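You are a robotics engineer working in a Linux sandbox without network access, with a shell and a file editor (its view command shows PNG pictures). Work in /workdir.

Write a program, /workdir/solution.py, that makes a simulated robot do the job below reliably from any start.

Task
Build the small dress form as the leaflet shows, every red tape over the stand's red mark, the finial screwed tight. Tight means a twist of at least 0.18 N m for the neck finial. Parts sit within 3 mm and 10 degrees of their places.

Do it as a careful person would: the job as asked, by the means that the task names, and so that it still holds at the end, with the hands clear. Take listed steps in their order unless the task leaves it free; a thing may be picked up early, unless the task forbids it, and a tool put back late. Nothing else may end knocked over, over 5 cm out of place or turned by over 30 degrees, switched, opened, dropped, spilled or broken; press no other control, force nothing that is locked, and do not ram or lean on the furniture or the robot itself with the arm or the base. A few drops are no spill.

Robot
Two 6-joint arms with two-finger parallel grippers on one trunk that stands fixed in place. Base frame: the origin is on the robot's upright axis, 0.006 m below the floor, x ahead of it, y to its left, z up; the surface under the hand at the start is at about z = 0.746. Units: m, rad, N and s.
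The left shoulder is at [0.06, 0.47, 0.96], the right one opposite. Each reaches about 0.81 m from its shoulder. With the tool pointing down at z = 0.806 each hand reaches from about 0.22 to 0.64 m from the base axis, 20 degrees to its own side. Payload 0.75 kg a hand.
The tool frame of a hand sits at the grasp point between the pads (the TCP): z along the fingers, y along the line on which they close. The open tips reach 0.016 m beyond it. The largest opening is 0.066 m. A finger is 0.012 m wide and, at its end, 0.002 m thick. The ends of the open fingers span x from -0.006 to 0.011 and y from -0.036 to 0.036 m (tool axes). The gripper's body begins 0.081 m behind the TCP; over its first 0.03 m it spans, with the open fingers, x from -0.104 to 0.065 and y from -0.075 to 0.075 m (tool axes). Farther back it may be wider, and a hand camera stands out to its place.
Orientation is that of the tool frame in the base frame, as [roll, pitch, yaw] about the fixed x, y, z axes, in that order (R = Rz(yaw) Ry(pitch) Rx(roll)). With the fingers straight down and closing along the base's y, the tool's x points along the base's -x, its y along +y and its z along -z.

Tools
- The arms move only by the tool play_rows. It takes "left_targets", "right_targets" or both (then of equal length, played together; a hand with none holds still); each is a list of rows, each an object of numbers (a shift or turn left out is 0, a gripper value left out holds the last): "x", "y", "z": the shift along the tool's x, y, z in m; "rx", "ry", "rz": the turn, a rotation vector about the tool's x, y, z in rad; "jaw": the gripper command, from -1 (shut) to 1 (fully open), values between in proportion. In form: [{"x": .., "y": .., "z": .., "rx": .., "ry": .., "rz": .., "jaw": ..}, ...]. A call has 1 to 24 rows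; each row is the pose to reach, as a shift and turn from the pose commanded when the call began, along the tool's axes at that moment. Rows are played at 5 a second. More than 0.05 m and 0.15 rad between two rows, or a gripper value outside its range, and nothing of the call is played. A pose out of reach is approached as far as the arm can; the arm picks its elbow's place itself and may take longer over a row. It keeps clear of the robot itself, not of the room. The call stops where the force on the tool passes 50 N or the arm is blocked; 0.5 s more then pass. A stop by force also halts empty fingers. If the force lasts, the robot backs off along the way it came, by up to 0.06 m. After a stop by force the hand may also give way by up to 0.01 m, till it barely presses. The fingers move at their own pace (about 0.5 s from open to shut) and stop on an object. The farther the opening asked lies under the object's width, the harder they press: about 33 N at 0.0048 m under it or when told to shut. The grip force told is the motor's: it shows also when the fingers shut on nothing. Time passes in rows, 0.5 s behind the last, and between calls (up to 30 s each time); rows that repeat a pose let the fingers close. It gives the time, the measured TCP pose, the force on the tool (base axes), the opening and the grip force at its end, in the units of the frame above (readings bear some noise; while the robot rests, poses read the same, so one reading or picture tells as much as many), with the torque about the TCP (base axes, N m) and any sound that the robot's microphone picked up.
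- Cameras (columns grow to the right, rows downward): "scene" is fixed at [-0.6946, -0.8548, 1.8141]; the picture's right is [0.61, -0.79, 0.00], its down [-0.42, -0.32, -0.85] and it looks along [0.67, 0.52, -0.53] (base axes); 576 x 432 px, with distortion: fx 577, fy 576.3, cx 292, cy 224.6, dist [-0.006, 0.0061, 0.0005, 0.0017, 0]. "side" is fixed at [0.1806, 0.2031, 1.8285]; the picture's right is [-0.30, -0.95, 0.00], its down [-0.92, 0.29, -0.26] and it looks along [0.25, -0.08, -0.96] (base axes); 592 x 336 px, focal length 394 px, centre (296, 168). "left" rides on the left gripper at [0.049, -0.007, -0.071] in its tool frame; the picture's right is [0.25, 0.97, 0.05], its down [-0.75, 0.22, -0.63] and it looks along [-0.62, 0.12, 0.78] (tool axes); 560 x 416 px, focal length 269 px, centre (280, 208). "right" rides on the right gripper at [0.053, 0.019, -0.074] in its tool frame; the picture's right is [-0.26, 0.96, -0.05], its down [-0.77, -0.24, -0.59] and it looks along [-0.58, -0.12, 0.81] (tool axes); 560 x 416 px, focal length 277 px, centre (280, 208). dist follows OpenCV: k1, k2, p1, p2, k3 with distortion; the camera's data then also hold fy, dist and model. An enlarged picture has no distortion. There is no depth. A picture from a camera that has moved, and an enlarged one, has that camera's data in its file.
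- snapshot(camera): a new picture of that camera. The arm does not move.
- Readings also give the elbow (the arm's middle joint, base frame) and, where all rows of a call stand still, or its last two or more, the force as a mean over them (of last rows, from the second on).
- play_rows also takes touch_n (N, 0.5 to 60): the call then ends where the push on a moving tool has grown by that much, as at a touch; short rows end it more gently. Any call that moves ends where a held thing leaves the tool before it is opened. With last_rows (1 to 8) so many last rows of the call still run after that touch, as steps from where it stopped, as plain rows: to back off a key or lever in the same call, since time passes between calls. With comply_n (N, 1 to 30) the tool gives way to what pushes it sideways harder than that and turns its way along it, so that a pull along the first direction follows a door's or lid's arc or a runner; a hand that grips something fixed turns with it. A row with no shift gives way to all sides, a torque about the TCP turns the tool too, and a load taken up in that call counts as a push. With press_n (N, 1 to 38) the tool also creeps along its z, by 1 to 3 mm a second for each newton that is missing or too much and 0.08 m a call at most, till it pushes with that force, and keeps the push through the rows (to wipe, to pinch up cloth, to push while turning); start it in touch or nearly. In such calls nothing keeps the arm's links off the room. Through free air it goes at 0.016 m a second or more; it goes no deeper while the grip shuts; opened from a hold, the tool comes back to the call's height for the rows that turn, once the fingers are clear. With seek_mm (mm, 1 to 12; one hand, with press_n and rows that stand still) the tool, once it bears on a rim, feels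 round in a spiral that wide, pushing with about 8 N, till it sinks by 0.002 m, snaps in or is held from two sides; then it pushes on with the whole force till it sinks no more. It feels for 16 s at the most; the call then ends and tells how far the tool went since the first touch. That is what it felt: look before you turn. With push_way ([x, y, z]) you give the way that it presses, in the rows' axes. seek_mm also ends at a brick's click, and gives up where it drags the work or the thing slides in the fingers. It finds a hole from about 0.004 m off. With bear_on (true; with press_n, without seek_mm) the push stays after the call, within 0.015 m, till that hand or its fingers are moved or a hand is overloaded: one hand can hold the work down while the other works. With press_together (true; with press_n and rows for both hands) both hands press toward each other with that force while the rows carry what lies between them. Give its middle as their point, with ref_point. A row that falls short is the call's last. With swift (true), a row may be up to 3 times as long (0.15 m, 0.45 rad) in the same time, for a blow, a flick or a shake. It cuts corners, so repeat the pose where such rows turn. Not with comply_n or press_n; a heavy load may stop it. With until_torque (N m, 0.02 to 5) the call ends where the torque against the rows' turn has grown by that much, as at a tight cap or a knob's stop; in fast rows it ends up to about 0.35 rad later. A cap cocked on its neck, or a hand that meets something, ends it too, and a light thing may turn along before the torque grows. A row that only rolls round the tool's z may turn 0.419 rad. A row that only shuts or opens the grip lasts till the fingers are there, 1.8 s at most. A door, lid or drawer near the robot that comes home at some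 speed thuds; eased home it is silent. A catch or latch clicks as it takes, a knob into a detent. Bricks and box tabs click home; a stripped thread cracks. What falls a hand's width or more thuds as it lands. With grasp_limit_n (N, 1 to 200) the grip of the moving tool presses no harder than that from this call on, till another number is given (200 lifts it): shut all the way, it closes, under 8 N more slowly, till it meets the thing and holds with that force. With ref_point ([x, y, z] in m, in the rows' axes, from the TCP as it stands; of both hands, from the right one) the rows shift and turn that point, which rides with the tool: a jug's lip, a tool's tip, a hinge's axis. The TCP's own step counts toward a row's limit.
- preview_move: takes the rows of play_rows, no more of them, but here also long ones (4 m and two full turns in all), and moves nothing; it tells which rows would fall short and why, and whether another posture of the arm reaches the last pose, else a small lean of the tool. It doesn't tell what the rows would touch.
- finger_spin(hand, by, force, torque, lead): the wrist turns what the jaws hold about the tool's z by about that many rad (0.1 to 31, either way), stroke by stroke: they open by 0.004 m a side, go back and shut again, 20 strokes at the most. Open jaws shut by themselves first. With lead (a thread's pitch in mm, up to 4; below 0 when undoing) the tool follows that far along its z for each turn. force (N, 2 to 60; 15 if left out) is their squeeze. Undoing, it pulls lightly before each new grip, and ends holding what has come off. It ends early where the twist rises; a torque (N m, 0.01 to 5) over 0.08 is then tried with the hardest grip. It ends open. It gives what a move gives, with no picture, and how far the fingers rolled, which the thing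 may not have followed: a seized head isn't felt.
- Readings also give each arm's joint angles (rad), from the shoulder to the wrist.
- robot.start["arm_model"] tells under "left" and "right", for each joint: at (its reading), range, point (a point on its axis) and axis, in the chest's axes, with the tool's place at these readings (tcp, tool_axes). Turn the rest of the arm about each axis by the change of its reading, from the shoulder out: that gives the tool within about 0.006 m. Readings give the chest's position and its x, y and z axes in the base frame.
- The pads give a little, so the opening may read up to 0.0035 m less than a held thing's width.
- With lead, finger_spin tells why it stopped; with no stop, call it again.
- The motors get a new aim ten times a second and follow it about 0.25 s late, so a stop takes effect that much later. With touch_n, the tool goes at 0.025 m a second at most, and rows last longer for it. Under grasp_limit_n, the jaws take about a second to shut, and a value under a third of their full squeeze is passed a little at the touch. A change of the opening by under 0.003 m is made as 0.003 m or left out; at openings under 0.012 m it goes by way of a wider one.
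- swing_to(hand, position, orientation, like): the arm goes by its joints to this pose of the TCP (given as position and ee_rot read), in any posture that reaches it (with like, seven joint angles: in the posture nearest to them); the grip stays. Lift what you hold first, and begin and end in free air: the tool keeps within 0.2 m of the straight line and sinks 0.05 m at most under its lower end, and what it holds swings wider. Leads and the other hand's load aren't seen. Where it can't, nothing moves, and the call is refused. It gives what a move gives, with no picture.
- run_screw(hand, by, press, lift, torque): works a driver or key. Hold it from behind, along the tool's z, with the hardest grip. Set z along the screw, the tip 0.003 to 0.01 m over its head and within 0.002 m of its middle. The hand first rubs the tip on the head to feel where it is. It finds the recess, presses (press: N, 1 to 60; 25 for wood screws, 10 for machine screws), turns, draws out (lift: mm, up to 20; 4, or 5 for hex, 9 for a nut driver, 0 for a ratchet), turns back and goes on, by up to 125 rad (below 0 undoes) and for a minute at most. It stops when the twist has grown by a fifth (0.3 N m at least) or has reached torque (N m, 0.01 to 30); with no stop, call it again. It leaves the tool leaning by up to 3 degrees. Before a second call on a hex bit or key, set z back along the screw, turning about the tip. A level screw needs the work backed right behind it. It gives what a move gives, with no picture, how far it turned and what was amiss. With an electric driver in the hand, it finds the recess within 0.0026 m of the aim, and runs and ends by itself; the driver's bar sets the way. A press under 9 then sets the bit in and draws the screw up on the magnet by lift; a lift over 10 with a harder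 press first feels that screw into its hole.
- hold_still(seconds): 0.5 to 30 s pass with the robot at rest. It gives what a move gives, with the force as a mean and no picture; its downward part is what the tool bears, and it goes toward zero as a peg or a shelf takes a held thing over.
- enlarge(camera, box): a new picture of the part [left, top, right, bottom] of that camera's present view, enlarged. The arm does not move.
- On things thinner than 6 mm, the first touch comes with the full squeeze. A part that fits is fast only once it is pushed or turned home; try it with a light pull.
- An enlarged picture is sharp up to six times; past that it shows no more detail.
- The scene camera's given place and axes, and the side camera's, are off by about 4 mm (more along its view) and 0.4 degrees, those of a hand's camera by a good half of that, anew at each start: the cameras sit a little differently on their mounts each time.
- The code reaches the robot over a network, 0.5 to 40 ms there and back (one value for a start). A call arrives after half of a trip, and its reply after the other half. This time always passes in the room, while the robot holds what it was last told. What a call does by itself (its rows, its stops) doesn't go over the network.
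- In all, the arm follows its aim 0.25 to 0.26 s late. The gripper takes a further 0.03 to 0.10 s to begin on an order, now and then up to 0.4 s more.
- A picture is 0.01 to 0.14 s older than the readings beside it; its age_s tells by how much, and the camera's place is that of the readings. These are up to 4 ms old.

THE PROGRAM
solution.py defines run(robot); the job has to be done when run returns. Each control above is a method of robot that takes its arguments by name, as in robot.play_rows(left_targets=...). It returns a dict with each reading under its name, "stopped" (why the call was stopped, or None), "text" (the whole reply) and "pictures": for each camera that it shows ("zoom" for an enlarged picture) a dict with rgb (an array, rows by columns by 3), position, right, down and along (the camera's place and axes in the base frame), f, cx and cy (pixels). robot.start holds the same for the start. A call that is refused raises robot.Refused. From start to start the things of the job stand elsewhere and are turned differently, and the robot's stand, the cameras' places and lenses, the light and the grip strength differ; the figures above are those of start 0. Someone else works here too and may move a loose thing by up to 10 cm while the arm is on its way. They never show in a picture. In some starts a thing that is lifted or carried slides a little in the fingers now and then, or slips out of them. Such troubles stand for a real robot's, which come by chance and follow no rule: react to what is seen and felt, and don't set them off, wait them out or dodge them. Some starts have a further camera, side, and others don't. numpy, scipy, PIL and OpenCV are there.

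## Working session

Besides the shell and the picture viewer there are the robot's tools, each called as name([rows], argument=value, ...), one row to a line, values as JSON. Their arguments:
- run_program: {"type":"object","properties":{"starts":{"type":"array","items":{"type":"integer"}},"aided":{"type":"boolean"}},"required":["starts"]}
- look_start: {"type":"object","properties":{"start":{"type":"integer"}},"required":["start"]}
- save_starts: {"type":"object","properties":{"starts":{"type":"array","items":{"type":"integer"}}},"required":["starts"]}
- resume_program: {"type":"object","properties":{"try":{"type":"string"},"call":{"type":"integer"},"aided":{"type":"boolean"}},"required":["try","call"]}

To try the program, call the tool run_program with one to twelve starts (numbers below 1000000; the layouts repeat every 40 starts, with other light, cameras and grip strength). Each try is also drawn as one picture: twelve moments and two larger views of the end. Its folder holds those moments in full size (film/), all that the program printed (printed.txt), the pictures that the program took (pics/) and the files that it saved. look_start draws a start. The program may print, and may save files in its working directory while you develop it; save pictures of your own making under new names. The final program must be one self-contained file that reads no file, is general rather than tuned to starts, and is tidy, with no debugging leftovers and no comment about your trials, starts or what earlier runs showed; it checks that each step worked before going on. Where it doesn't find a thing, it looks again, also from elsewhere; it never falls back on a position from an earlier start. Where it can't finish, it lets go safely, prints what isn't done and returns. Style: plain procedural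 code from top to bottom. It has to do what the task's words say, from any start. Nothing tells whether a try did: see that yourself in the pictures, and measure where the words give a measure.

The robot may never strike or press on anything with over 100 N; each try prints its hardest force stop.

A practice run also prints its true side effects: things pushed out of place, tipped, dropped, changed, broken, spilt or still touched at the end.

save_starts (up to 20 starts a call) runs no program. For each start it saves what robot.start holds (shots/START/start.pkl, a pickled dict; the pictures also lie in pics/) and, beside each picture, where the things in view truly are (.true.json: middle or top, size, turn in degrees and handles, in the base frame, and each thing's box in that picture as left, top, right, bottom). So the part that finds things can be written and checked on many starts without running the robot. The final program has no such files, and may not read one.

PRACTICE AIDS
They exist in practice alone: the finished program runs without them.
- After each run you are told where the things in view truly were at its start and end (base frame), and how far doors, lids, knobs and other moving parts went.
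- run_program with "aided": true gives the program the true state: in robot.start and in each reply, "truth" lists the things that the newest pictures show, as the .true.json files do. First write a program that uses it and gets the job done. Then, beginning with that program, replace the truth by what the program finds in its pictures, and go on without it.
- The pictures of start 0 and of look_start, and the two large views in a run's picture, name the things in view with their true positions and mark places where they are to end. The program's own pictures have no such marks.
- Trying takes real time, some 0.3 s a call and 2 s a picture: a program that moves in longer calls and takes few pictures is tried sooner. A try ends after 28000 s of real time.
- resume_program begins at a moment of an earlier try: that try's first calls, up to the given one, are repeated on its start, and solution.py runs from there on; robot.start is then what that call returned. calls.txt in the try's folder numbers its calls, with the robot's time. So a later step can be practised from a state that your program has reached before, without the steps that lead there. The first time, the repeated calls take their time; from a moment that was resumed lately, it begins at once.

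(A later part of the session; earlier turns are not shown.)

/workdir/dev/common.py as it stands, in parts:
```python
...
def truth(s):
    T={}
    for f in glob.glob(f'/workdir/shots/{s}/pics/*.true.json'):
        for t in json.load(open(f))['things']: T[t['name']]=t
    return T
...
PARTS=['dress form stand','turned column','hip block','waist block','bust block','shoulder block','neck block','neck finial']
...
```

```bash
cd /workdir && cat dev/kin0.py && cat src/00_head.py src/20_geom.py && cat dev/common.py
```

```text
import numpy as np, pickle, time
from scipy.spatial.transform import Rotation as Rot
L1=np.hypot(0.3,0.05955); A1=np.arctan2(0.05955,0.3); L2=0.3; L3=0.1997
SG={'left':-1.0,'right':1.0}
SH={'left':np.array([0.06,0.47,0.96]),'right':np.array([0.06,-0.47,0.96])}
LO=np.array([-3.054,-1.815,0.035,-3.054,-1.8326,-3.054]); HI=np.array([3.054,1.2217,3.107,3.054,2.199,3.054])
def Rx(a): c,s=np.cos(a),np.sin(a); return np.array([[1,0,0],[0,c,-s],[0,s,c]])
def Ry(a): c,s=np.cos(a),np.sin(a); return np.array([[c,0,s],[0,1,0],[-s,0,c]])
def Rz(a): c,s=np.cos(a),np.sin(a); return np.array([[c,-s,0],[s,c,0],[0,0,1]])
def fk(h,q):
    g=SG[h]; R0=Rz(g*q[0]); e=SH[h]+R0@Ry(q[1]+A1)[:,2]*L1
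    R2=R0@Ry(q[1]+q[2]); w=e+R2[:,2]*L2
    R=R2@Rz(g*q[3])@Ry(q[4])@Rz(g*q[5])
    return w+R[:,2]*L3,R
def ik(h,p,R,flip=1):
    g=SG[h]; w=p-R[:,2]*L3-SH[h]; az=np.arctan2(w[1],w[0]); r=np.hypot(w[0],w[1]); d=np.hypot(r,w[2])
    c=(d*d-L1*L1-L2*L2)/(2*L1*L2)
    if abs(c)>1: return None
    b=np.arccos(c); a=np.arctan2(r,w[2])-np.arctan2(L2*np.sin(b),L1+L2*np.cos(b))
    W=(Rz(az)@Ry(a+b)).T@R
    q4=flip*np.arccos(np.clip(W[2,2],-1,1)); q3=np.arctan2(flip*W[1,2],flip*W[0,2]); q5=np.arctan2(flip*W[2,1],-flip*W[2,0])
    q=np.array([g*az,a-A1,b+A1,g*q3,q4,g*q5])
    return q if np.all(q>LO) and np.all(q<HI) else None
def tool(az,down,roll=0):
    return Rz(az)@Ry(np.pi/2+down)@Rz(roll)
def q6(r,h): return np.delete(np.array(r[h+'_joint angles']),2)
def pose(r,h): return np.array(r[h+'_position']),Rot.from_euler('xyz',r[h+'_ee_rot']).as_matrix()
class B:
    def __init__(s,robot):
        s.robot=robot; s.r=robot.start; s.cmd={h:pose(s.r,h) for h in SG}; s.log=[]
    def rec(s,kind,r,**k):
        s.log.append(dict(kind=kind,r={a:b for a,b in r.items()},cmd=dict(s.cmd),**k))
        if 'left_position' in r: s.r=r
        return r
    def go(s,h,p,R=None,jaw=None,step=0.03,hold=0,**kw):
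        p=np.array(p,float)
        if R is None: R=s.cmd[h][1]
        p0,R0=s.cmd[h]; rv=Rot.from_matrix(R0.T@R).as_rotvec()
        n=max(1,int(np.ceil(max(np.linalg.norm(p-p0)/step,np.linalg.norm(rv)/0.12))))
        P=[(p0+(p-p0)*i/n,R0@Rot.from_rotvec(rv*i/n).as_matrix()) for i in range(1,n+1)]
        P+=[P[-1]]*hold
        for i in range(0,len(P),24):
            pc,Rc=s.cmd[h]; rows=[]
            for a,b in P[i:i+24]:
                d=dict(zip(('x','y','z','rx','ry','rz'),map(float,np.r_[Rc.T@(a-pc),Rot.from_matrix(Rc.T@b).as_rotvec()])))
                if jaw is not None: d['jaw']=jaw
                rows.append(d)
            r=s.robot.play_rows(**{h+'_targets':rows},**kw); s.cmd[h]=P[i:i+24][-1]
            s.rec('go',r,h=h)
            if r['stopped']: print('STOP',r['stopped']); break
        return r
    def swing(s,h,p,R,flip=1):
        q=ik(h,np.array(p),R,flip)
        r=s.robot.swing_to(hand=h,position=[float(x) for x in p],orientation=[float(x) for x in Rot.from_matrix(R).as_euler('xyz')],like=[float(x) for x in np.insert(q,2,0)])
        s.cmd[h]=(np.array(p,float),R); return s.rec('swing',r,h=h)
    def snap(s,c,**k): return s.rec('snap',s.robot.snapshot(camera=c),cam=c,at=s.r,**k)
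    def zoom(s,c,box,**k): return s.rec('zoom',s.robot.enlarge(camera=c,box=[int(x) for x in box]),cam=c,at=s.r,**k)
    def zoom_at(s,c,X,half,**k):
        p=s.robot.start['pictures'][c]; d=np.array(X)-p['position']; z=d@p['along']
        u,v=p['cx']+p['f']*(d@p['right'])/z,p['cy']+p['f']*(d@p['down'])/z; H,W=p['rgb'].shape[:2]
        hh=max(half*p['f']/z,H/12); hw=hh*W/H; u=np.clip(u,hw,W-1-hw); v=np.clip(v,hh,H-1-hh)
        return s.zoom(c,[u-hw,v-hh,u+hw,v+hh],**k)
    def err(s,h):
        p,R=pose(s.r,h); pc,Rc=s.cmd[h]
        return np.round((p-pc)*1000,1),np.round(np.degrees(Rot.from_matrix(R@Rc.T).as_rotvec()),2),s.r[h+'_ft_force']
    def save(s):
        for e in s.log:
            if 'at' in e: e['at']={k:v for k,v in e['at'].items() if k!='pictures'}
        pickle.dump(s.log,open('log.pkl','wb'))
"""Builds the small dress form: column, hip, waist, bust, shoulder and neck go on the stand's rod, then the finial."""
import cv2
import numpy as np
from scipy import ndimage
from scipy.spatial.transform import Rotation


# ---------------------------------------------------------------- poses

def rot(vector):
    return cv2.Rodrigues(np.asarray(vector, float))[0]


def rotvec(R):
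    return Rotation.from_matrix(R).as_rotvec()


def rot_y(a):
    c, s = np.cos(a), np.sin(a)
    return np.array([[c, 0, s], [0, 1, 0], [-s, 0, c]])


def rot_z(a):
    c, s = np.cos(a), np.sin(a)
    return np.array([[c, -s, 0], [s, c, 0], [0, 0, 1]])


def pose(R, p):
    T = np.eye(4)
    T[:3, :3], T[:3, 3] = R, p
    return T


def inverse(T):
    return pose(T[:3, :3].T, -T[:3, :3].T @ T[:3, 3])


def carry(T, points):
    return np.asarray(points) @ T[:3, :3].T + T[:3, 3]


def shifted(T, shift):
    return pose(T[:3, :3], T[:3, 3] + shift)


def raised(T, height):
    return shifted(T, UP * height)


def nudged(T, twist):
    """T shifted by twist[:3] and turned about its own origin by twist[3:]."""
    return pose(rot(twist[3:]) @ T[:3, :3], T[:3, 3] + twist[:3])


def twist_between(A, B):
    return np.r_[B[:3, 3] - A[:3, 3], rotvec(B[:3, :3] @ A[:3, :3].T)]


def spun(T, angle):
    return pose(T[:3, :3] @ rot_z(angle), T[:3, 3])


def norm(v):
    return np.linalg.norm(v, axis=-1)


def unit(v):
    return v / np.maximum(norm(v), 1e-12)[..., None]


def wrap(a):
    return (a + np.pi) % (2 * np.pi) - np.pi


def yaw_of(T):
    return np.arctan2(T[1, 0], T[0, 0])


def cross_matrix(v):
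    return np.array([[0, -v[2], v[1]], [v[2], 0, -v[0]], [-v[1], v[0], 0]])

import json,glob,pickle,numpy as np
def truth(s):
    T={}
    for f in glob.glob(f'/workdir/shots/{s}/pics/*.true.json'):
        for t in json.load(open(f))['things']: T[t['name']]=t
    return T
def start(s): return pickle.load(open(f'/workdir/shots/{s}/start.pkl','rb'))
PARTS=['dress form stand','turned column','hip block','waist block','bust block','shoulder block','neck block','neck finial']
def pics(run):
    out=[]
    for e in pickle.load(open(f'/workdir/runs/{run}/log.pkl','rb')):
        if e['kind'] in('snap','zoom'):
            p=list(e['r']['pictures'].values())[0]; p.update(what=e.get('what'),cam=e['cam'],at=e['at']); out.append(p)
    return out
```

```bash
cd /workdir && cat src/40_edges.py && cat dev/shapes0.py && cat dev/vis0.py && cat dev/fitshape.py
```

```text
# ---------------------------------------------------------------- fitting a shape to a picture

def build_mesh(shape):
    """Rings of points round the part's axis, and the edges between its facets with both facets' normals."""
    rows = np.array([r + r[1:] * 2 if len(r) == 2 else r for r in shape["rows"]], float) / 1000
    angle = np.arange(72) * np.pi / 36
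    c, s = np.cos(angle), np.sin(angle)
    rings = []
    for k, (z, a, front, back) in enumerate(rows):
        n = 200 if k in shape.get("square", ()) else shape.get("power", 2)
        r = (abs(c) ** n + abs(s) ** n) ** (-1 / n)
        rings.append(np.c_[a * r * c, np.where(s < 0, front, back) * r * s, np.full(72, z)])
    V = np.array(rings)
    W = np.roll(V, -1, 1)
    cap = np.tile(UP, (1, 72, 1))
    N = np.concatenate([-cap, unit(np.cross(W[1:] - V[:-1], V[1:] - W[:-1])), cap])
    pairs = ((V, V[:-1]), (W, V[1:]), (N[:-1], np.roll(N[1:-1], 1, 1)), (N[1:], N[1:-1]))
    edges = [np.concatenate([a.reshape(-1, 3), b.reshape(-1, 3)]) for a, b in pairs]
    return dict(shape, rows=rows, V=V, N=N, edges=edges, height=rows[-1, 0], radius=rows[:, 1].max(),
                marks=surface_marks(shape, V, N))


def on_wall(V, N, z, column):
    """Points and normals of the side wall at heights z, in the given columns of the mesh."""
    levels = V[:, 0, 2]
    k = np.clip(np.searchsorted(levels, z) - 1, 0, len(levels) - 2)
    t = ((z - levels[k]) / (levels[k + 1] - levels[k]))[:, None]
    return V[k, column] * (1 - t) + V[k + 1, column] * t, unit(N[k + 1, column] + N[k + 1, column - 1])


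def along_polygon(corners, steps):
    corners = np.array(corners, float)
    side = np.roll(corners, -1, 0) - corners
    t = np.linspace(0.2, 0.8, steps)[None, :, None]
    return (corners[:, None] + t * side[:, None]).reshape(-1, 3), np.repeat(unit(side), steps, 0)


def surface_marks(shape, V, N):
    """Lines drawn on a part, as rows of: point, direction, two normals that must face the camera, kind."""
    marks = []
    top, columns = V[-1, 0, 2], np.arange(0, 72, 2)

    def add(points, directions, first, second, kind):
        first, second = np.broadcast_to(first, points.shape), np.broadcast_to(second, points.shape)
        marks.append(np.c_[points, unit(directions), first, second, np.full(len(points), kind)])

    for level, z, way in ((-1, top, 1), (0, 0.0, -1)):
        if "hole" in shape:
            ring, h = V[level], shape["hole"] / 1000
            add(ring[columns], way * (ring[columns + 1] - ring[columns - 1]), way * UP, N[level - way, columns], RIM)
            add(*along_polygon([(h, h, z), (-h, h, z), (-h, -h, z), (h, -h, z)][::way], 6), way * UP, way * UP, HOLE)
        if "bore" in shape:
            out = unit(V[0, ::3] * [1, 1, 0])
            add(out * shape["bore"] / 1000 + z * UP, way * np.cross(UP, out), way * UP, way * UP, HOLE)
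    if "band" in shape:
        points, normals = on_wall(V, N, np.full(36, shape["band"] / 1000), columns)
        sideways = unit(np.cross(UP, normals))
        add(points + BAND_PROUD * normals, sideways, normals, unit(np.cross(sideways, V[-1, columns] - points)), BAND)
    if "hole" in shape:
        points, normals = on_wall(V, N, np.linspace(0.1, 0.92, 12) * top, np.full(12, 54))
        add(points + TAPE_PROUD * normals, np.cross(normals, [1, 0, 0]), normals, N[-2, 54], TAPE)
    if "diamond" in shape:
        add(*along_polygon(np.array(shape["diamond"]) / 1000, 5), UP, UP, DIAMOND)
    return np.concatenate(marks) if marks else np.zeros((0, 13))


def project(view, points):
    """Pixels and depths of points given in the base frame."""
    local = (np.asarray(points) - view["T"][:3, 3]) @ view["T"][:3, :3]
    return local[..., :2] / np.maximum(local[..., 2:], 0.005) * view["f"] + view["c"], local[..., 2]


def inside(view, uv, border=0):
    h, w = view["rgb"].shape[:2]
    return (uv[..., 0] >= border) & (uv[..., 1] >= border) & (uv[..., 0] <= w - 1 - border) & (uv[..., 1] <= h - 1 - border)


def lookup(image, uv):
    h, w = image.shape[:2]
    return image[np.clip(np.rint(uv[..., 1]), 0, h - 1).astype(int), np.clip(np.rint(uv[..., 0]), 0, w - 1).astype(int)]


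def fill_hull(mask, uv):
    if len(uv) > 2:
        cv2.fillConvexPoly(mask, cv2.convexHull((np.clip(uv, -2e4, 2e4) * 8).astype(np.int32)), 1, shift=3)


def silhouette(view, name, T, scale):
    uv, depth = project(view, carry(T, MESH[name]["V"] * scale))
    mask = np.zeros(view["rgb"].shape[:2], np.uint8)
    for k in range(len(uv) - 1):
        fill_hull(mask, uv[k:k + 2][depth[k:k + 2] > 0.005])
    return mask


def expected_edges(view, name, T, scale):
    """Points of the part where the picture should show an edge or a line, with their normals in the picture."""
    mesh = MESH[name]
    eye = carry(inverse(T), view["T"][:3, 3]) / scale
    A, B, first, second = mesh["edges"]
    d1, d2 = ((eye - A) * first).sum(1), ((eye - A) * second).sum(1)
    k = np.flatnonzero(d1 * d2 < 0)
    length = np.r_[0, np.cumsum(norm(unit(A[k] - eye) - unit(B[k] - eye)))]
    where = np.interp(np.linspace(0.002, 0.998, mesh.get("samples", 110)) * length[-1], length, np.arange(len(length)))
    k = k[where.astype(int)]
    points = A[k] + (where % 1)[:, None] * (B[k] - A[k])
    normals = first[k] * abs(d2[k, None]) + second[k] * abs(d1[k, None])
    marks = mesh["marks"]
    ray = unit(eye - marks[:, :3])
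    facing = np.minimum((ray * marks[:, 6:9]).sum(1), (ray * marks[:, 9:12]).sum(1)) > 0.22
    kinds = np.r_[np.full(len(points), OUTLINE), marks[facing, 12]].astype(int)
    points = np.r_[points, marks[facing, :3]]
    normals = np.r_[normals, np.cross(marks[facing, 3:6], ray[facing])]
    normals = unit((normals @ T[:3, :3].T @ view["T"][:3, :3])[:, :2])
    uv, depth = project(view, carry(T, points * scale))
    outer = (kinds != OUTLINE) | (lookup(silhouette(view, name, T, scale), uv + 2 * normals) == 0) | ~inside(view, uv, 3)
    keep = outer & inside(view, uv, 3) & (depth > 0.015) & ~lookup(view["hidden"], uv)
    return points[keep], uv[keep], normals[keep], kinds[keep], keep.sum() / max(outer.sum(), 1)


def find_edges(view, uv, normals, kinds, reach):
    """For each expected edge: how far along its normal the picture shows it, and how clearly."""
    pitch = max(0.5, reach / 14)
    t = np.arange(-20, 21) * pitch
    profile = 0
    for side in (-1.2, 0, 1.2):
        at = (uv + side * normals[:, ::-1] * [1, -1])[:, None] + t[None, :, None] * normals[:, None]
        profile = profile + cv2.remap(view["rgb"], at.astype(np.float32), None, cv2.INTER_LINEAR, borderMode=cv2.BORDER_REPLICATE) / 3
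    blur = max(1.0, 0.9 / pitch)
    level = ndimage.gaussian_filter1d(profile, 3 * blur, axis=1) + 25
    slope = ndimage.gaussian_filter1d(profile, blur, axis=1, order=1) * 3 * blur
    rise = slope / level
    brighter, redder, bluer = rise.mean(2), rise[..., 0] - rise[..., 1], rise[..., 2] - rise[..., 1]
    wide = max(blur, view["px_per_mm"] * 0.6 / pitch)
    dip = (ndimage.gaussian_filter1d(profile, wide, axis=1, order=2) / level).mean(2) * 2 * wide ** 2
    wide = max(blur, view["px_per_mm"] * 1.5 / pitch)
    red = (profile[..., 0] - profile[..., 1]) / (profile[..., 0] + profile[..., 1] + 30)
    streak = -ndimage.gaussian_filter1d(red, wide, axis=1, order=2, mode="nearest") * 2 * wide ** 2 * (wide < 7)
    outline = np.sqrt((0.3 * brighter) ** 2 + np.minimum(redder, 0.3 * redder) ** 2 * 4 + (0.5 * bluer) ** 2)
    strength = np.choose(kinds[:, None], [outline, bluer - redder, 0.5 * brighter, dip, streak, -0.5 * redder])
    peak = (strength >= np.roll(strength, 1, 1)) & (strength >= np.roll(strength, -1, 1)) & (abs(t) <= reach)
    merit = np.sqrt(np.clip(strength, 0, 0.5)) * np.exp(-0.7 * (t / reach) ** 2) * peak
    rows, best = np.arange(len(uv)), np.clip(merit.argmax(1), 3, len(t) - 4)
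    clear = np.where(merit[rows, best] > 0, strength[rows, best], 0)
    sharp = np.where(np.isin(kinds, (BAND, TAPE))[:, None], strength, norm(slope))
    best = best + np.stack([sharp[rows, best + d] for d in (-1, 0, 1)]).argmax(0) - 1
    a, b, c = (sharp[rows, best + d] for d in (-1, 0, 1))
    offset = t[best] + pitch * np.clip(0.5 * (a - c) / np.minimum(a - 2 * b + c, -1e-9), -1, 1)
    return offset, np.clip((clear - 0.04) / 0.08, 0, 1)


def edge_jacobian(view, T, points, normals):
    """Pixels that each edge moves along its normal for a twist of the part."""
    R = view["T"][:3, :3]
    local = (points - view["T"][:3, 3]) @ R
    pull = np.c_[normals, -(normals * local[:, :2]).sum(1) / local[:, 2]] * (view["f"] / local[:, 2:]) @ R.T
    return np.c_[pull, np.cross(points - T[:3, 3], pull)]


def fit_shape(view, name, start, scale, spread, reach_mm):
    """Moves the part from `start` till its edges lie on the picture's. spread: how far it may go, as a twist."""
    T = start
    middle = carry(T, UP * min(MESH[name]["height"] / 2, 0.025))
    view["px_per_mm"] = view["f"] / max(project(view, middle)[1], 0.03) / 1000
    fine = max(0.5, 0.12 * view["px_per_mm"])
    reach = max(reach_mm * view["px_per_mm"], 5 * fine)
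    prior = np.diag(1 / np.array(spread, float) ** 2)
    reaches = [reach * 0.6 ** k for k in range(12) if reach * 0.6 ** k > 5 * fine]
    for reach in reaches[:1] + reaches + [5 * fine] * 2:
        points, uv, normals, kinds, share = expected_edges(view, name, T, scale)
        if len(points) < 15:
            return None
        offset, clear = find_edges(view, uv, normals, kinds, reach)
        target, sigma = (uv * normals).sum(1) + offset, max(reach / 4, fine)
        for softness in (3, 1.5, 1):
            placed = carry(T, points * scale)
            miss = target - (project(view, placed)[0] * normals).sum(1)
            J = edge_jacobian(view, T, placed, normals)
            weight = clear / (1 + (miss / (sigma * softness)) ** 2) ** 2 / (2 * sigma) ** 2
            info = J.T @ (J * weight[:, None])
            T = nudged(T, np.linalg.solve(info + prior, J.T @ (weight * miss) - prior @ twist_between(start, T)))
    match = clear * np.exp(-0.5 * (miss / (1.8 * fine)) ** 2)
    by_kind = {k: match[kinds == k].mean() for k in set(kinds) if (kinds == k).sum() >= 4}
    return dict(name=name, T=T, info=info, score=match[kinds != TAPE].mean(), by_kind=by_kind, share=share, scale=scale,
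                edges=(points, normals, target, kinds, match))

UP = np.array([0.0, 0.0, 1.0])
OUTLINE, RIM, HOLE, BAND, TAPE, DIAMOND = range(6)
BAND_PROUD, TAPE_PROUD = 0.0002, 0.0006
def lf(H,zs,a,f,b,n):
    from scipy.interpolate import PchipInterpolator as P
    return [(z,float(P(zs,a)(z)),float(P(zs,f)(z)),float(P(zs,b)(z))) for z in (np.linspace(0,H,n) if np.isscalar(n) else n)]
SHAPES = {
 'stand':dict(rows=[(0,60),(7,60),(8,58),(15,20),(18,18),(18.01,4.5),(233,4.5),(239,3),(239.01,3),(248.5,3),(250,1.8)],square=(5,6,7),samples=260,diamond=[(0,-54,9.5),(7,-43,11.3),(0,-31,13.5),(-7,-43,11.3)]),
 'column':dict(rows=[(0,16),(9,16),(14,11),(31,11),(36,16),(45,16)],bore=6.5),
 'hip':dict(rows=lf(45,[0,20,45],[38,41,36],[24,25.5,23.5],[25,27,24.5],7),power=2.3,hole=4.7,band=20),
 'waist':dict(rows=lf(41,[0,26,41],[36,29,31],[23.5,19.5,21],[24.5,19.5,20.5],8),power=2.3,hole=4.7,band=26),
 'bust':dict(rows=lf(38,[0,18,38],[31,36,37],[21,28,23],[20.5,22,23],8),power=2.3,hole=4.7,band=18),
 'shoulder':dict(rows=lf(33,[0,17,22,27,33],[37,40,37,28,15],[23,19.5,18,16,13.5],[23,20.5,19,16,13.5],[0,6,12,16,19,22,25,29,33]),power=2.3,hole=4.7),
 'neck':dict(rows=lf(19,[0,6,19],[15,13,12.5],[13.5,12,11.5],[13.5,12,11.5],[0,3,7,13,19]),power=2.3,hole=4.7,band=4),
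 'finial':dict(rows=[(0,12.5),(15,12.5),(17,11),(19.5,4),(23.5,7),(28,2)]),
}
exec(''.join(open('/workdir/'+f).read() for f in ('src/00_head.py','dev/shapes0.py','src/20_geom.py','src/40_edges.py')))
from common import *
from mont import mont
np.set_printoptions(linewidth=200,suppress=True,precision=2)
NAMES=['stand','column','hip','waist','bust','shoulder','neck','finial']; SHORT=dict(zip(PARTS,NAMES)); LONG=dict(zip(NAMES,PARTS))
MESH={n:build_mesh(s) for n,s in SHAPES.items()}
NOM=np.array([[120,120,250],[32,32,45],[82,53.5,45],[72.2,48.6,41],[74,51.9,38],[80,46.7,33],[30,27.55,19],[25.1,25.1,28]])/1000
def true_scale(s):
    T=truth(s%40); S=np.array([T[n]['size'] for n in PARTS]); return (S*NOM).sum()/(NOM**2).sum()
def mkview(p):
    R=Rotation.from_matrix(np.c_[p['right'],p['down'],p['along']]).as_matrix()
    return dict(T=pose(R,p['position']),f=p['f'],c=np.array([p['cx'],p['cy']])-0.5,rgb=p['rgb'].astype(np.float32),hidden=np.zeros(p['rgb'].shape[:2],bool))
def draw(view,fit,size=300,text=''):
    P,N,tg,K,M=fit['edges']; uv=project(view,carry(fit['T'],P*fit['scale']))[0]
    c=(uv.min(0)+uv.max(0))/2; h=(uv.max(0)-uv.min(0)).max()*0.6; k=size/(2*h)
    im=cv2.warpAffine(view['rgb'].astype(np.uint8)[:,:,::-1],np.array([[k,0,size/2-k*c[0]],[0,k,size/2-k*c[1]]]),(size,size),flags=cv2.INTER_CUBIC)
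    for u,m in zip((uv-c)*k+size/2,M): cv2.circle(im,tuple((u*16).astype(int)),18,(255,0,0) if m>0.5 else (0,0,255),-1,cv2.LINE_AA,4)
    cv2.putText(im,'%s %s %.2f'%(text,fit['name'],fit['score']),(2,12),0,0.42,(0,255,255))
    return im
from vis0 import *
import sys,copy,os
from scipy.optimize import least_squares
if os.path.exists('shapes.pkl'):
    SHAPES.update({k:v for k,v in pickle.load(open('shapes.pkl','rb')).items() if k not in sys.argv[1:]})
RUNS=sorted(r.split('/')[-1] for r in glob.glob('../runs/0*') if r.split('/')[-1][:3] in('009','010'))
D={}
for r in RUNS: D[int(r.split('start')[1])]=[p for p in pics(r) if p['cam'] in('scene','side') and p['what']!='fixed']
def pack(sh):
    v=[]
    for k,r in enumerate(sh['rows']):
        v+=list(r[1:]) if 'hole' in sh else list(r)
    for k in ('power','hole','band','bore'):
        if k in sh: v.append(sh[k])
    return np.array(v,float)
def unpack(sh,v):
    o=dict(sh); n=3 if 'hole' in sh else 2; K=len(sh['rows'])
    o['rows']=[(r[0],*v[3*k:3*k+3]) if n==3 else ((v[2*k] if 0<k<K-1 else r[0]),v[2*k+1]) for k,r in enumerate(sh['rows'])]; i=n*K
    for k in ('power','hole','band','bore'):
        if k in sh: o[k]=v[i]; i+=1
    return o
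ims=[]
for name in sys.argv[1:]:
    sh=SHAPES[name]; MESH[name]=build_mesh(sh); obs=[]
    for s,P in D.items():
        t=truth(s)[LONG[name]]; k=true_scale(s)
        for p in P:
            if p['what']==LONG[name]:
                v=mkview(p); T0=pose(rot_z(np.radians(t['yaw'])),t['centre'][:2]+[t['foot_top_z'][0]])
                F=[fit_shape(v,name,shifted(T0,v['T'][:3,:2]@[a,b]),k,[.01,.01,.003,1e-4,1e-4,.006],6) for a in(-.011,0,.011) for b in (-.011,0,.011)]
                F=[f for f in F if f]
                if F: obs.append([v,T0,k,max(F,key=lambda f:f['score'])])
    for it,reach in enumerate([2.5,2,1.5,1,1,.7,.7,.7]):
        x0=pack(sh); H=np.zeros((len(x0),)*2); g=np.zeros(len(x0)); med=np.median([o[3]['score'] for o in obs])
        M0=build_mesh(sh); MESH[name]=M0; Ms=[build_mesh(unpack(sh,x0+0.02*np.eye(len(x0))[i])) for i in range(len(x0))]
        A,B=M0['edges'][:2]
        for o in obs:
            v,T0,k,f=o; f=fit_shape(v,name,pose(T0[:3,:3],np.r_[f['T'][:2,3],T0[2,3]]),k,[.01,.01,.003,.003,.003,.006],2.5)
            if f is None: continue
            o[3]=f
            if f['score']<0.75*med: continue
            T=f['T']; P,uv,N,K,_=expected_edges(v,name,T,k); off,cl=find_edges(v,uv,N,K,max(2.5,reach*v['px_per_mm']))
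            J=edge_jacobian(v,T,carry(T,P*k),N); dP=np.zeros((len(P),len(x0),3)); ol=K==0
            d=B-A; tt=np.clip(((P[ol,None]-A)*d).sum(2)/np.maximum((d*d).sum(1),1e-16),0,1); e=norm(A+tt[...,None]*d-P[ol,None]).argmin(1); tt=tt[np.arange(len(e)),e][:,None]
            m=norm(M0['marks'][None,:,:3]-P[~ol,None]).argmin(1) if (~ol).any() else []
            for i,M in enumerate(Ms):
                dP[ol,i]=(M['edges'][0][e]*(1-tt)+M['edges'][1][e]*tt-P[ol])/0.02
                if len(m): dP[~ol,i]=(M['marks'][m,:3]-P[~ol])/0.02
            Js=np.einsum('pk,pik->pi',J[:,:3]@T[:3,:3]*k,dP); w=cl/(1+(off/max(.6,reach*v['px_per_mm']/2))**2)**2/0.4**2
            Hp=J.T@(J*w[:,None])+np.diag(1/np.array([.02,.02,.003,.004,.004,.008])**2); C=Js.T@(J*w[:,None])
            H+=Js.T@(Js*w[:,None])-C@np.linalg.solve(Hp,C.T); g+=Js.T@(w*off)-C@np.linalg.solve(Hp,J.T@(w*off))
        if 'hole' in sh:
            z=[r[0] for r in sh['rows']]
            for k in range(1,len(z)-1):
                for c in range(3):
                    L=np.zeros(len(x0)); a,b=1/(z[k]-z[k-1]),1/(z[k+1]-z[k]); L[[3*k-3+c,3*k+c,3*k+3+c]]=np.array([a,-a-b,b])/0.1
                    H+=np.outer(L,L); g-=L*(L@x0)
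        sh=unpack(sh,x0+np.linalg.solve(H+np.eye(len(x0))*4,g))
    SHAPES[name]=sh; print(name,np.sort([o[3]['score'] for o in obs])[::3]); print(np.array(sh['rows']).round(2).tolist(),{k:round(v,2) for k,v in sh.items() if k!='rows'})
    obs.sort(key=lambda o:-o[3]['score']); ims+=[draw(o[0],o[3],240) for o in obs[::max(1,len(obs)//6)][:6]]
pickle.dump(SHAPES,open('shapes.pkl','wb')); mont(ims,6,'m.png')
```

View /workdir/start0/pics/000_scene.png

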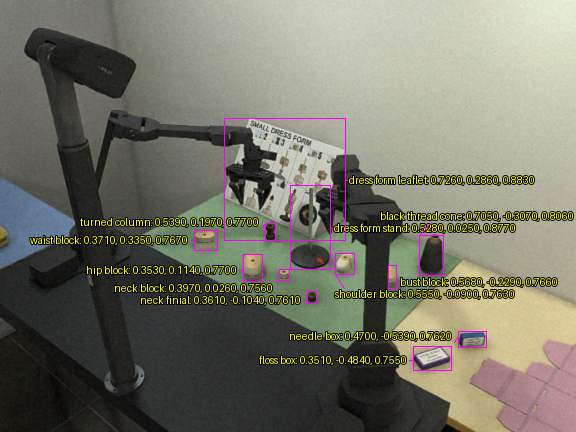

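View /workdir/start0/pics/000_left.png

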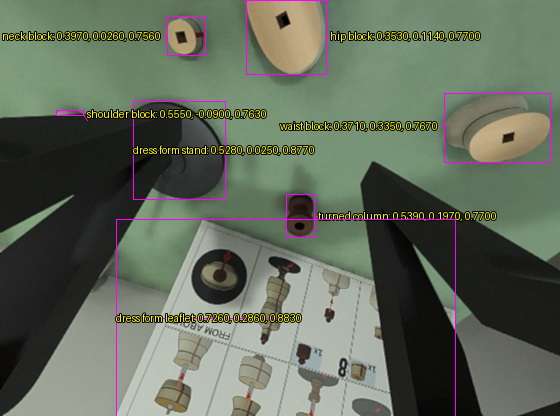

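```bash
cd /workdir && sed -n '/^def run/,$p' solution.py; cd dev; python3 -c "
from common import *
for s in range(40):
    T=truth(s)
    print(s,' '.join('%s(%.2f,%.2f,%d)'%(n[:2] if n!='neck finial' else 'fi',*T[n]['centre'][:2],T[n]['yaw']) for n in PARTS))
" | head -40; python3 -c "
from common import *
T=truth(0)
for k,v in T.items(): print(v)
"
```

```text
def run(robot):
    b=B(robot)
    def jgo(h,q):
        q0=ik(h,*b.cmd[h]); n=int(np.ceil(np.abs(q-q0).sum()/0.09))+1
        P=[fk(h,q0+(q-q0)*i/n) for i in range(1,n+1)]; P+=[P[-1]]*2
        for i in range(0,len(P),24):
            pc,Rc=b.cmd[h]
            rows=[dict(zip(('x','y','z','rx','ry','rz'),map(float,np.r_[Rc.T@(a-pc),Rot.from_matrix(Rc.T@c).as_rotvec()]))) for a,c in P[i:i+24]]
            r=robot.play_rows(**{h+'_targets':rows}); b.cmd[h]=P[i:i+24][-1]; b.rec('go',r,h=h)
            if any('reach' in k for k in r): print('REACH')
    try:
        T={t['name']:t for t in robot.start['truth']}
        N=['dress form stand','turned column','hip block','waist block','bust block','shoulder block','neck block','neck finial']
        for h in SG:
            p=b.cmd[h][0].copy(); p[2]=1.08; d=p-SH[h]; az=np.arctan2(d[1],d[0])
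            for l in np.arange(0,0.8,0.05):
                R=Rz(az)@Ry(-l)@Rz(-az)@b.cmd[h][1]; q=ik(h,p,R)
                if q is not None and q[2]>0.6: break
            b.go(h,p,R)
        home=np.array([-0.2,-0.6,1.8,0,1.7,0])
        for h in SG: jgo(h,home)
        for c in ('scene','side'):
            if c not in robot.start['pictures']: continue
            b.snap(c,what='fixed')
            for n in N:
                t=T[n]
                if 'stand' in n:
                    b.zoom_at(c,t['centre'][:2]+[t['foot_top_z'][1]-0.02],0.02,what='tip'); b.zoom_at(c,t['centre'][:2]+[t['foot_top_z'][0]+0.01],0.07,what=n)
                else: b.zoom_at(c,t['centre'],0.05,what=n)
        for h in SG:
            g=-SG[h]
            for x,y,az,dn in [(0.24,0.30,0,90),(0.47,0.30,0,90),(0.42,0.42,-90,90),(0.40,0.15,-45,85),(0.38,0.16,80,100)]:
                q=ik(h,np.array([x,g*y,1.08]),tool(np.radians(g*az),np.radians(dn)))
                jgo(h,q); p=b.snap(h,what='survey')['pictures'][h]
                for n in N:
                    X=np.array(T[n]['centre'])
                    if 'stand' in n: X[2]=T[n]['foot_top_z'][0]
                    d=X-p['position']; z=d@p['along']; u,v=p['cx']+p['f']*(d@p['right'])/z,p['cy']+p['f']*(d@p['down'])/z
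                    if z>0 and 30<u<530 and 20<v<190:
                        hh=max(35,(T[n]['size'][0]/2+0.03)*p['f']/z); hw=hh*560/416; u=np.clip(u,hw,559-hw); v=np.clip(v,hh,415-hh)
                        b.zoom(h,[u-hw,v-hh,u+hw,v+hh],what=n)
            jgo(h,home)
    finally: b.save()
0 dr(0.53,0.03,-12) tu(0.54,0.20,-75) hi(0.35,0.11,43) wa(0.37,0.34,128) bu(0.57,-0.23,53) sh(0.56,-0.09,11) ne(0.40,0.03,-155) fi(0.36,-0.10,103)
1 dr(0.38,-0.08,-177) tu(0.50,-0.05,178) hi(0.62,-0.21,139) wa(0.51,-0.36,-138) bu(0.33,0.19,-102) sh(0.48,0.15,169) ne(0.36,-0.25,109) fi(0.60,-0.04,-179)
2 dr(0.48,0.07,8) tu(0.43,-0.01,29) hi(0.46,-0.21,-122) wa(0.45,0.32,-149) bu(0.32,-0.17,52) sh(0.36,0.30,-78) ne(0.45,0.25,-150) fi(0.34,-0.01,169)
3 dr(0.28,0.08,74) tu(0.31,0.30,16) hi(0.24,0.33,41) wa(0.32,0.45,75) bu(0.27,-0.27,158) sh(0.52,-0.03,-147) ne(0.38,0.02,131) fi(0.35,0.25,-107)
4 dr(0.47,0.07,-31) tu(0.57,-0.19,-60) hi(0.29,-0.23,-5) wa(0.61,0.28,-101) bu(0.54,0.28,95) sh(0.56,-0.07,79) ne(0.44,-0.12,148) fi(0.39,0.27,171)
5 dr(0.42,0.01,3) tu(0.45,-0.19,-160) hi(0.29,-0.20,23) wa(0.46,0.32,62) bu(0.37,0.22,98) sh(0.42,-0.32,151) ne(0.52,-0.10,92) fi(0.29,-0.04,-116)
6 dr(0.38,0.27,62) tu(0.56,0.42,63) hi(0.36,0.01,-8) wa(0.39,0.46,-17) bu(0.51,0.18,57) sh(0.48,0.47,-157) ne(0.33,-0.15,122) fi(0.29,0.12,-2)
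7 dr(0.52,0.02,177) tu(0.46,-0.39,178) hi(0.32,0.04,67) wa(0.41,0.34,-157) bu(0.39,-0.30,-175) sh(0.36,-0.18,-166) ne(0.40,0.23,-44) fi(0.54,-0.18,8)
8 dr(0.37,-0.01,-89) tu(0.27,-0.27,148) hi(0.51,0.04,159) wa(0.45,-0.22,152) bu(0.46,0.34,-46) sh(0.62,-0.11,158) ne(0.31,0.12,117) fi(0.32,-0.15,93)
9 dr(0.52,0.11,95) tu(0.73,0.18,-1) hi(0.30,-0.15,78) wa(0.51,-0.08,-6) bu(0.55,0.31,-109) sh(0.64,-0.14,-12) ne(0.62,-0.22,-6) fi(0.40,-0.01,-36)
10 dr(0.33,0.18,43) tu(0.19,0.11,21) hi(0.61,-0.14,-127) wa(0.36,0.07,-9) bu(0.53,-0.04,-160) sh(0.29,0.37,71) ne(0.54,0.15,-146) fi(0.21,0.22,-58)
11 dr(0.41,0.05,-95) tu(0.29,0.05,0) hi(0.41,-0.25,-18) wa(0.42,0.23,41) bu(0.22,-0.30,119) sh(0.26,0.39,-91) ne(0.33,-0.06,147) fi(0.20,0.01,16)
12 dr(0.42,-0.04,-106) tu(0.32,0.01,97) hi(0.35,-0.28,-148) wa(0.48,0.19,12) bu(0.46,0.31,-8) sh(0.35,-0.41,56) ne(0.56,-0.15,11) fi(0.49,0.07,164)
13 dr(0.28,0.12,2) tu(0.19,0.27,-161) hi(0.39,0.04,89) wa(0.31,-0.26,71) bu(0.37,0.24,-75) sh(0.27,0.38,-103) ne(0.37,-0.16,-92) fi(0.27,0.02,-13)
14 dr(0.36,-0.03,3) tu(0.51,-0.12,49) hi(0.48,0.05,-98) wa(0.41,-0.23,95) bu(0.45,0.14,-167) sh(0.24,-0.34,-13) ne(0.50,-0.28,113) fi(0.24,-0.16,-61)
15 dr(0.50,0.11,-119) tu(0.52,-0.07,142) hi(0.33,0.04,0) wa(0.54,0.33,-19) bu(0.30,-0.18,59) sh(0.37,0.20,141) ne(0.33,0.34,158) fi(0.29,-0.02,174)
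16 dr(0.39,0.01,-166) tu(0.39,-0.30,-137) hi(0.48,0.16,-166) wa(0.58,-0.27,-22) bu(0.60,0.25,0) sh(0.57,-0.12,-38) ne(0.30,-0.20,115) fi(0.58,0.15,-135)
17 dr(0.38,0.01,26) tu(0.49,-0.10,58) hi(0.50,-0.20,9) wa(0.53,0.12,-98) bu(0.26,-0.26,-82) sh(0.31,0.28,-76) ne(0.36,-0.18,78) fi(0.27,-0.13,0)
18 dr(0.33,-0.19,-122) tu(0.43,0.02,150) hi(0.49,0.17,-11) wa(0.54,-0.16,37) bu(0.47,-0.40,-164) sh(0.30,-0.47,-149) ne(0.30,-0.31,109) fi(0.51,-0.33,-129)
19 dr(0.38,0.09,172) tu(0.51,-0.05,-34) hi(0.39,-0.26,65) wa(0.45,0.35,38) bu(0.40,0.25,144) sh(0.62,-0.09,-89) ne(0.36,-0.07,30) fi(0.23,0.16,83)
20 dr(0.46,-0.01,136) tu(0.62,-0.09,-1) hi(0.30,0.41,-154) wa(0.46,0.30,39) bu(0.49,-0.15,108) sh(0.36,-0.22,91) ne(0.39,-0.12,-40) fi(0.31,0.21,-132)
21 dr(0.49,0.06,-91) tu(0.29,-0.25,-27) hi(0.51,-0.30,31) wa(0.42,-0.05,-102) bu(0.40,0.20,169) sh(0.45,0.31,69) ne(0.58,-0.12,161) fi(0.52,0.32,-124)
22 dr(0.51,-0.03,172) tu(0.50,0.14,-162) hi(0.57,-0.33,-77) wa(0.48,0.31,-77) bu(0.40,0.16,-7) sh(0.48,-0.20,69) ne(0.61,-0.14,-59) fi(0.37,-0.10,36)
23 dr(0.52,-0.01,55) tu(0.36,-0.01,-44) hi(0.46,-0.25,17) wa(0.50,0.29,-180) bu(0.28,0.20,-173) sh(0.56,-0.14,138) ne(0.40,0.08,-73) fi(0.47,0.35,71)
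24 dr(0.32,-0.04,123) tu(0.41,-0.12,-77) hi(0.49,0.00,-78) wa(0.48,0.15,44) bu(0.46,0.29,-7) sh(0.37,-0.22,100) ne(0.48,-0.25,176) fi(0.27,0.16,-23)
25 dr(0.40,0.14,119) tu(0.26,-0.12,93) hi(0.55,-0.22,-105) wa(0.28,0.42,-101) bu(0.37,-0.05,-142) sh(0.42,0.30,-148) ne(0.57,0.06,140) fi(0.31,0.22,152)
26 dr(0.33,0.03,-91) tu(0.25,0.25,34) hi(0.39,-0.30,-131) wa(0.37,0.15,-13) bu(0.55,0.02,-7) sh(0.33,0.28,-83) ne(0.48,0.03,-51) fi(0.54,-0.07,94)
27 dr(0.49,0.03,19) tu(0.47,0.17,-104) hi(0.29,-0.30,156) wa(0.33,0.06,95) bu(0.33,0.30,-55) sh(0.37,-0.17,-146) ne(0.57,-0.16,-135) fi(0.29,-0.05,-104)
28 dr(0.45,0.11,140) tu(0.23,0.11,-23) hi(0.30,-0.22,25) wa(0.48,0.31,138) bu(0.56,0.05,-107) sh(0.36,0.32,64) ne(0.41,0.26,126) fi(0.46,-0.07,-123)
29 dr(0.42,-0.07,-113) tu(0.45,-0.19,-16) hi(0.34,-0.31,175) wa(0.51,-0.30,84) bu(0.56,0.17,115) sh(0.47,0.07,167) ne(0.51,-0.39,10) fi(0.46,-0.44,-117)
30 dr(0.50,0.02,-93) tu(0.48,-0.23,-94) hi(0.31,0.19,-88) wa(0.36,-0.27,100) bu(0.40,0.20,-46) sh(0.46,-0.30,110) ne(0.43,-0.17,-179) fi(0.30,-0.07,26)
31 dr(0.37,0.09,176) tu(0.53,0.23,-74) hi(0.39,0.27,83) wa(0.50,-0.24,152) bu(0.50,-0.05,-5) sh(0.48,0.05,78) ne(0.22,-0.26,-40) fi(0.35,-0.11,180)
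32 dr(0.48,0.02,47) tu(0.36,-0.17,-176) hi(0.37,0.27,-151) wa(0.48,-0.13,37) bu(0.32,-0.30,55) sh(0.33,0.09,-20) ne(0.31,0.01,169) fi(0.38,-0.06,-72)
33 dr(0.43,0.14,137) tu(0.50,0.43,12) hi(0.51,0.32,-105) wa(0.50,-0.03,163) bu(0.57,0.47,16) sh(0.33,-0.04,-145) ne(0.33,-0.17,178) fi(0.55,-0.17,-13)
34 dr(0.55,-0.15,-113) tu(0.58,0.12,4) hi(0.37,-0.06,150) wa(0.42,0.39,-55) bu(0.48,0.05,89) sh(0.36,0.27,135) ne(0.41,0.02,-6) fi(0.56,0.07,-10)
35 dr(0.41,-0.01,-173) tu(0.37,-0.17,-146) hi(0.43,-0.24,-107) wa(0.53,0.22,43) bu(0.40,0.34,63) sh(0.56,0.06,-36) ne(0.50,-0.29,146) fi(0.54,0.37,135)
36 dr(0.37,0.17,179) tu(0.48,0.03,-107) hi(0.24,0.41,-105) wa(0.38,0.32,-107) bu(0.50,-0.04,113) sh(0.55,0.12,4) ne(0.27,0.01,176) fi(0.27,0.18,-133)
37 dr(0.56,0.01,43) tu(0.45,0.11,20) hi(0.48,0.27,44) wa(0.44,0.39,-61) bu(0.53,-0.17,-173) sh(0.31,-0.31,-142) ne(0.39,0.09,-84) fi(0.45,-0.24,140)
38 dr(0.39,0.07,-122) tu(0.42,-0.13,-52) hi(0.53,0.04,131) wa(0.45,0.24,-75) bu(0.31,-0.26,47) sh(0.34,0.41,-171) ne(0.55,-0.08,-104) fi(0.24,0.34,-166)
39 dr(0.48,-0.04,-171) tu(0.51,-0.18,133) hi(0.58,-0.26,-101) wa(0.51,-0.36,167) bu(0.37,0.23,62) sh(0.39,0.12,175) ne(0.40,-0.29,-26) fi(0.34,0.35,83)
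{'name': 'dress form stand', 'centre': [0.528, 0.025, 0.877], 'size': [0.126, 0.126, 0.261], 'yaw': -12.0, 'tilt': 0, 'foot_top_z': [0.746, 1.007], 'box': [133, 101, 225, 199]}
{'name': 'turned column', 'centre': [0.539, 0.197, 0.77], 'size': [0.033, 0.033, 0.047], 'yaw': -75.0, 'tilt': 0, 'foot_top_z': [0.746, 0.793], 'box': [286, 194, 314, 237]}
{'name': 'hip block', 'centre': [0.353, 0.114, 0.77], 'size': [0.086, 0.056, 0.047], 'yaw': 43.0, 'tilt': 0, 'foot_top_z': [0.746, 0.793], 'box': [246, 0, 326, 74]}
{'name': 'waist block', 'centre': [0.371, 0.335, 0.767], 'size': [0.076, 0.051, 0.043], 'yaw': 128.0, 'tilt': 0, 'foot_top_z': [0.746, 0.789], 'box': [444, 93, 550, 162]}
{'name': 'bust block', 'centre': [0.568, -0.229, 0.766], 'size': [0.077, 0.054, 0.04], 'yaw': 53.0, 'tilt': 0, 'foot_top_z': [0.746, 0.786]}
{'name': 'shoulder block', 'centre': [0.555, -0.09, 0.763], 'size': [0.084, 0.049, 0.035], 'yaw': 11.0, 'tilt': 0, 'foot_top_z': [0.746, 0.781], 'box': [56, 110, 83, 115]}
{'name': 'neck block', 'centre': [0.397, 0.026, 0.756], 'size': [0.031, 0.029, 0.02], 'yaw': -155.0, 'tilt': 0, 'foot_top_z': [0.746, 0.766], 'box': [167, 16, 205, 55]}
{'name': 'neck finial', 'centre': [0.361, -0.104, 0.761], 'size': [0.026, 0.026, 0.029], 'yaw': 103.0, 'tilt': 0, 'foot_top_z': [0.746, 0.775]}
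{'name': 'floss box', 'centre': [0.351, -0.484, 0.755], 'size': [0.081, 0.043, 0.017], 'yaw': -30.0, 'tilt': 0, 'foot_top_z': [0.746, 0.763]}
{'name': 'dress form leaflet', 'centre': [0.726, 0.286, 0.883], 'size': [0.433, 0.199, 0.273], 'yaw': -93.0, 'tilt': 0, 'foot_top_z': [0.746, 1.019], 'box': [116, 219, 455, 416]}
{'name': 'black thread cone', 'centre': [0.705, -0.307, 0.806], 'size': [0.072, 0.07, 0.121], 'yaw': -175.0, 'tilt': 0, 'foot_top_z': [0.746, 0.867]}
{'name': 'needle box', 'centre': [0.47, -0.539, 0.762], 'size': [0.062, 0.032, 0.017], 'yaw': -46.0, 'tilt': 90, 'foot_top_z': [0.746, 0.778]}
```

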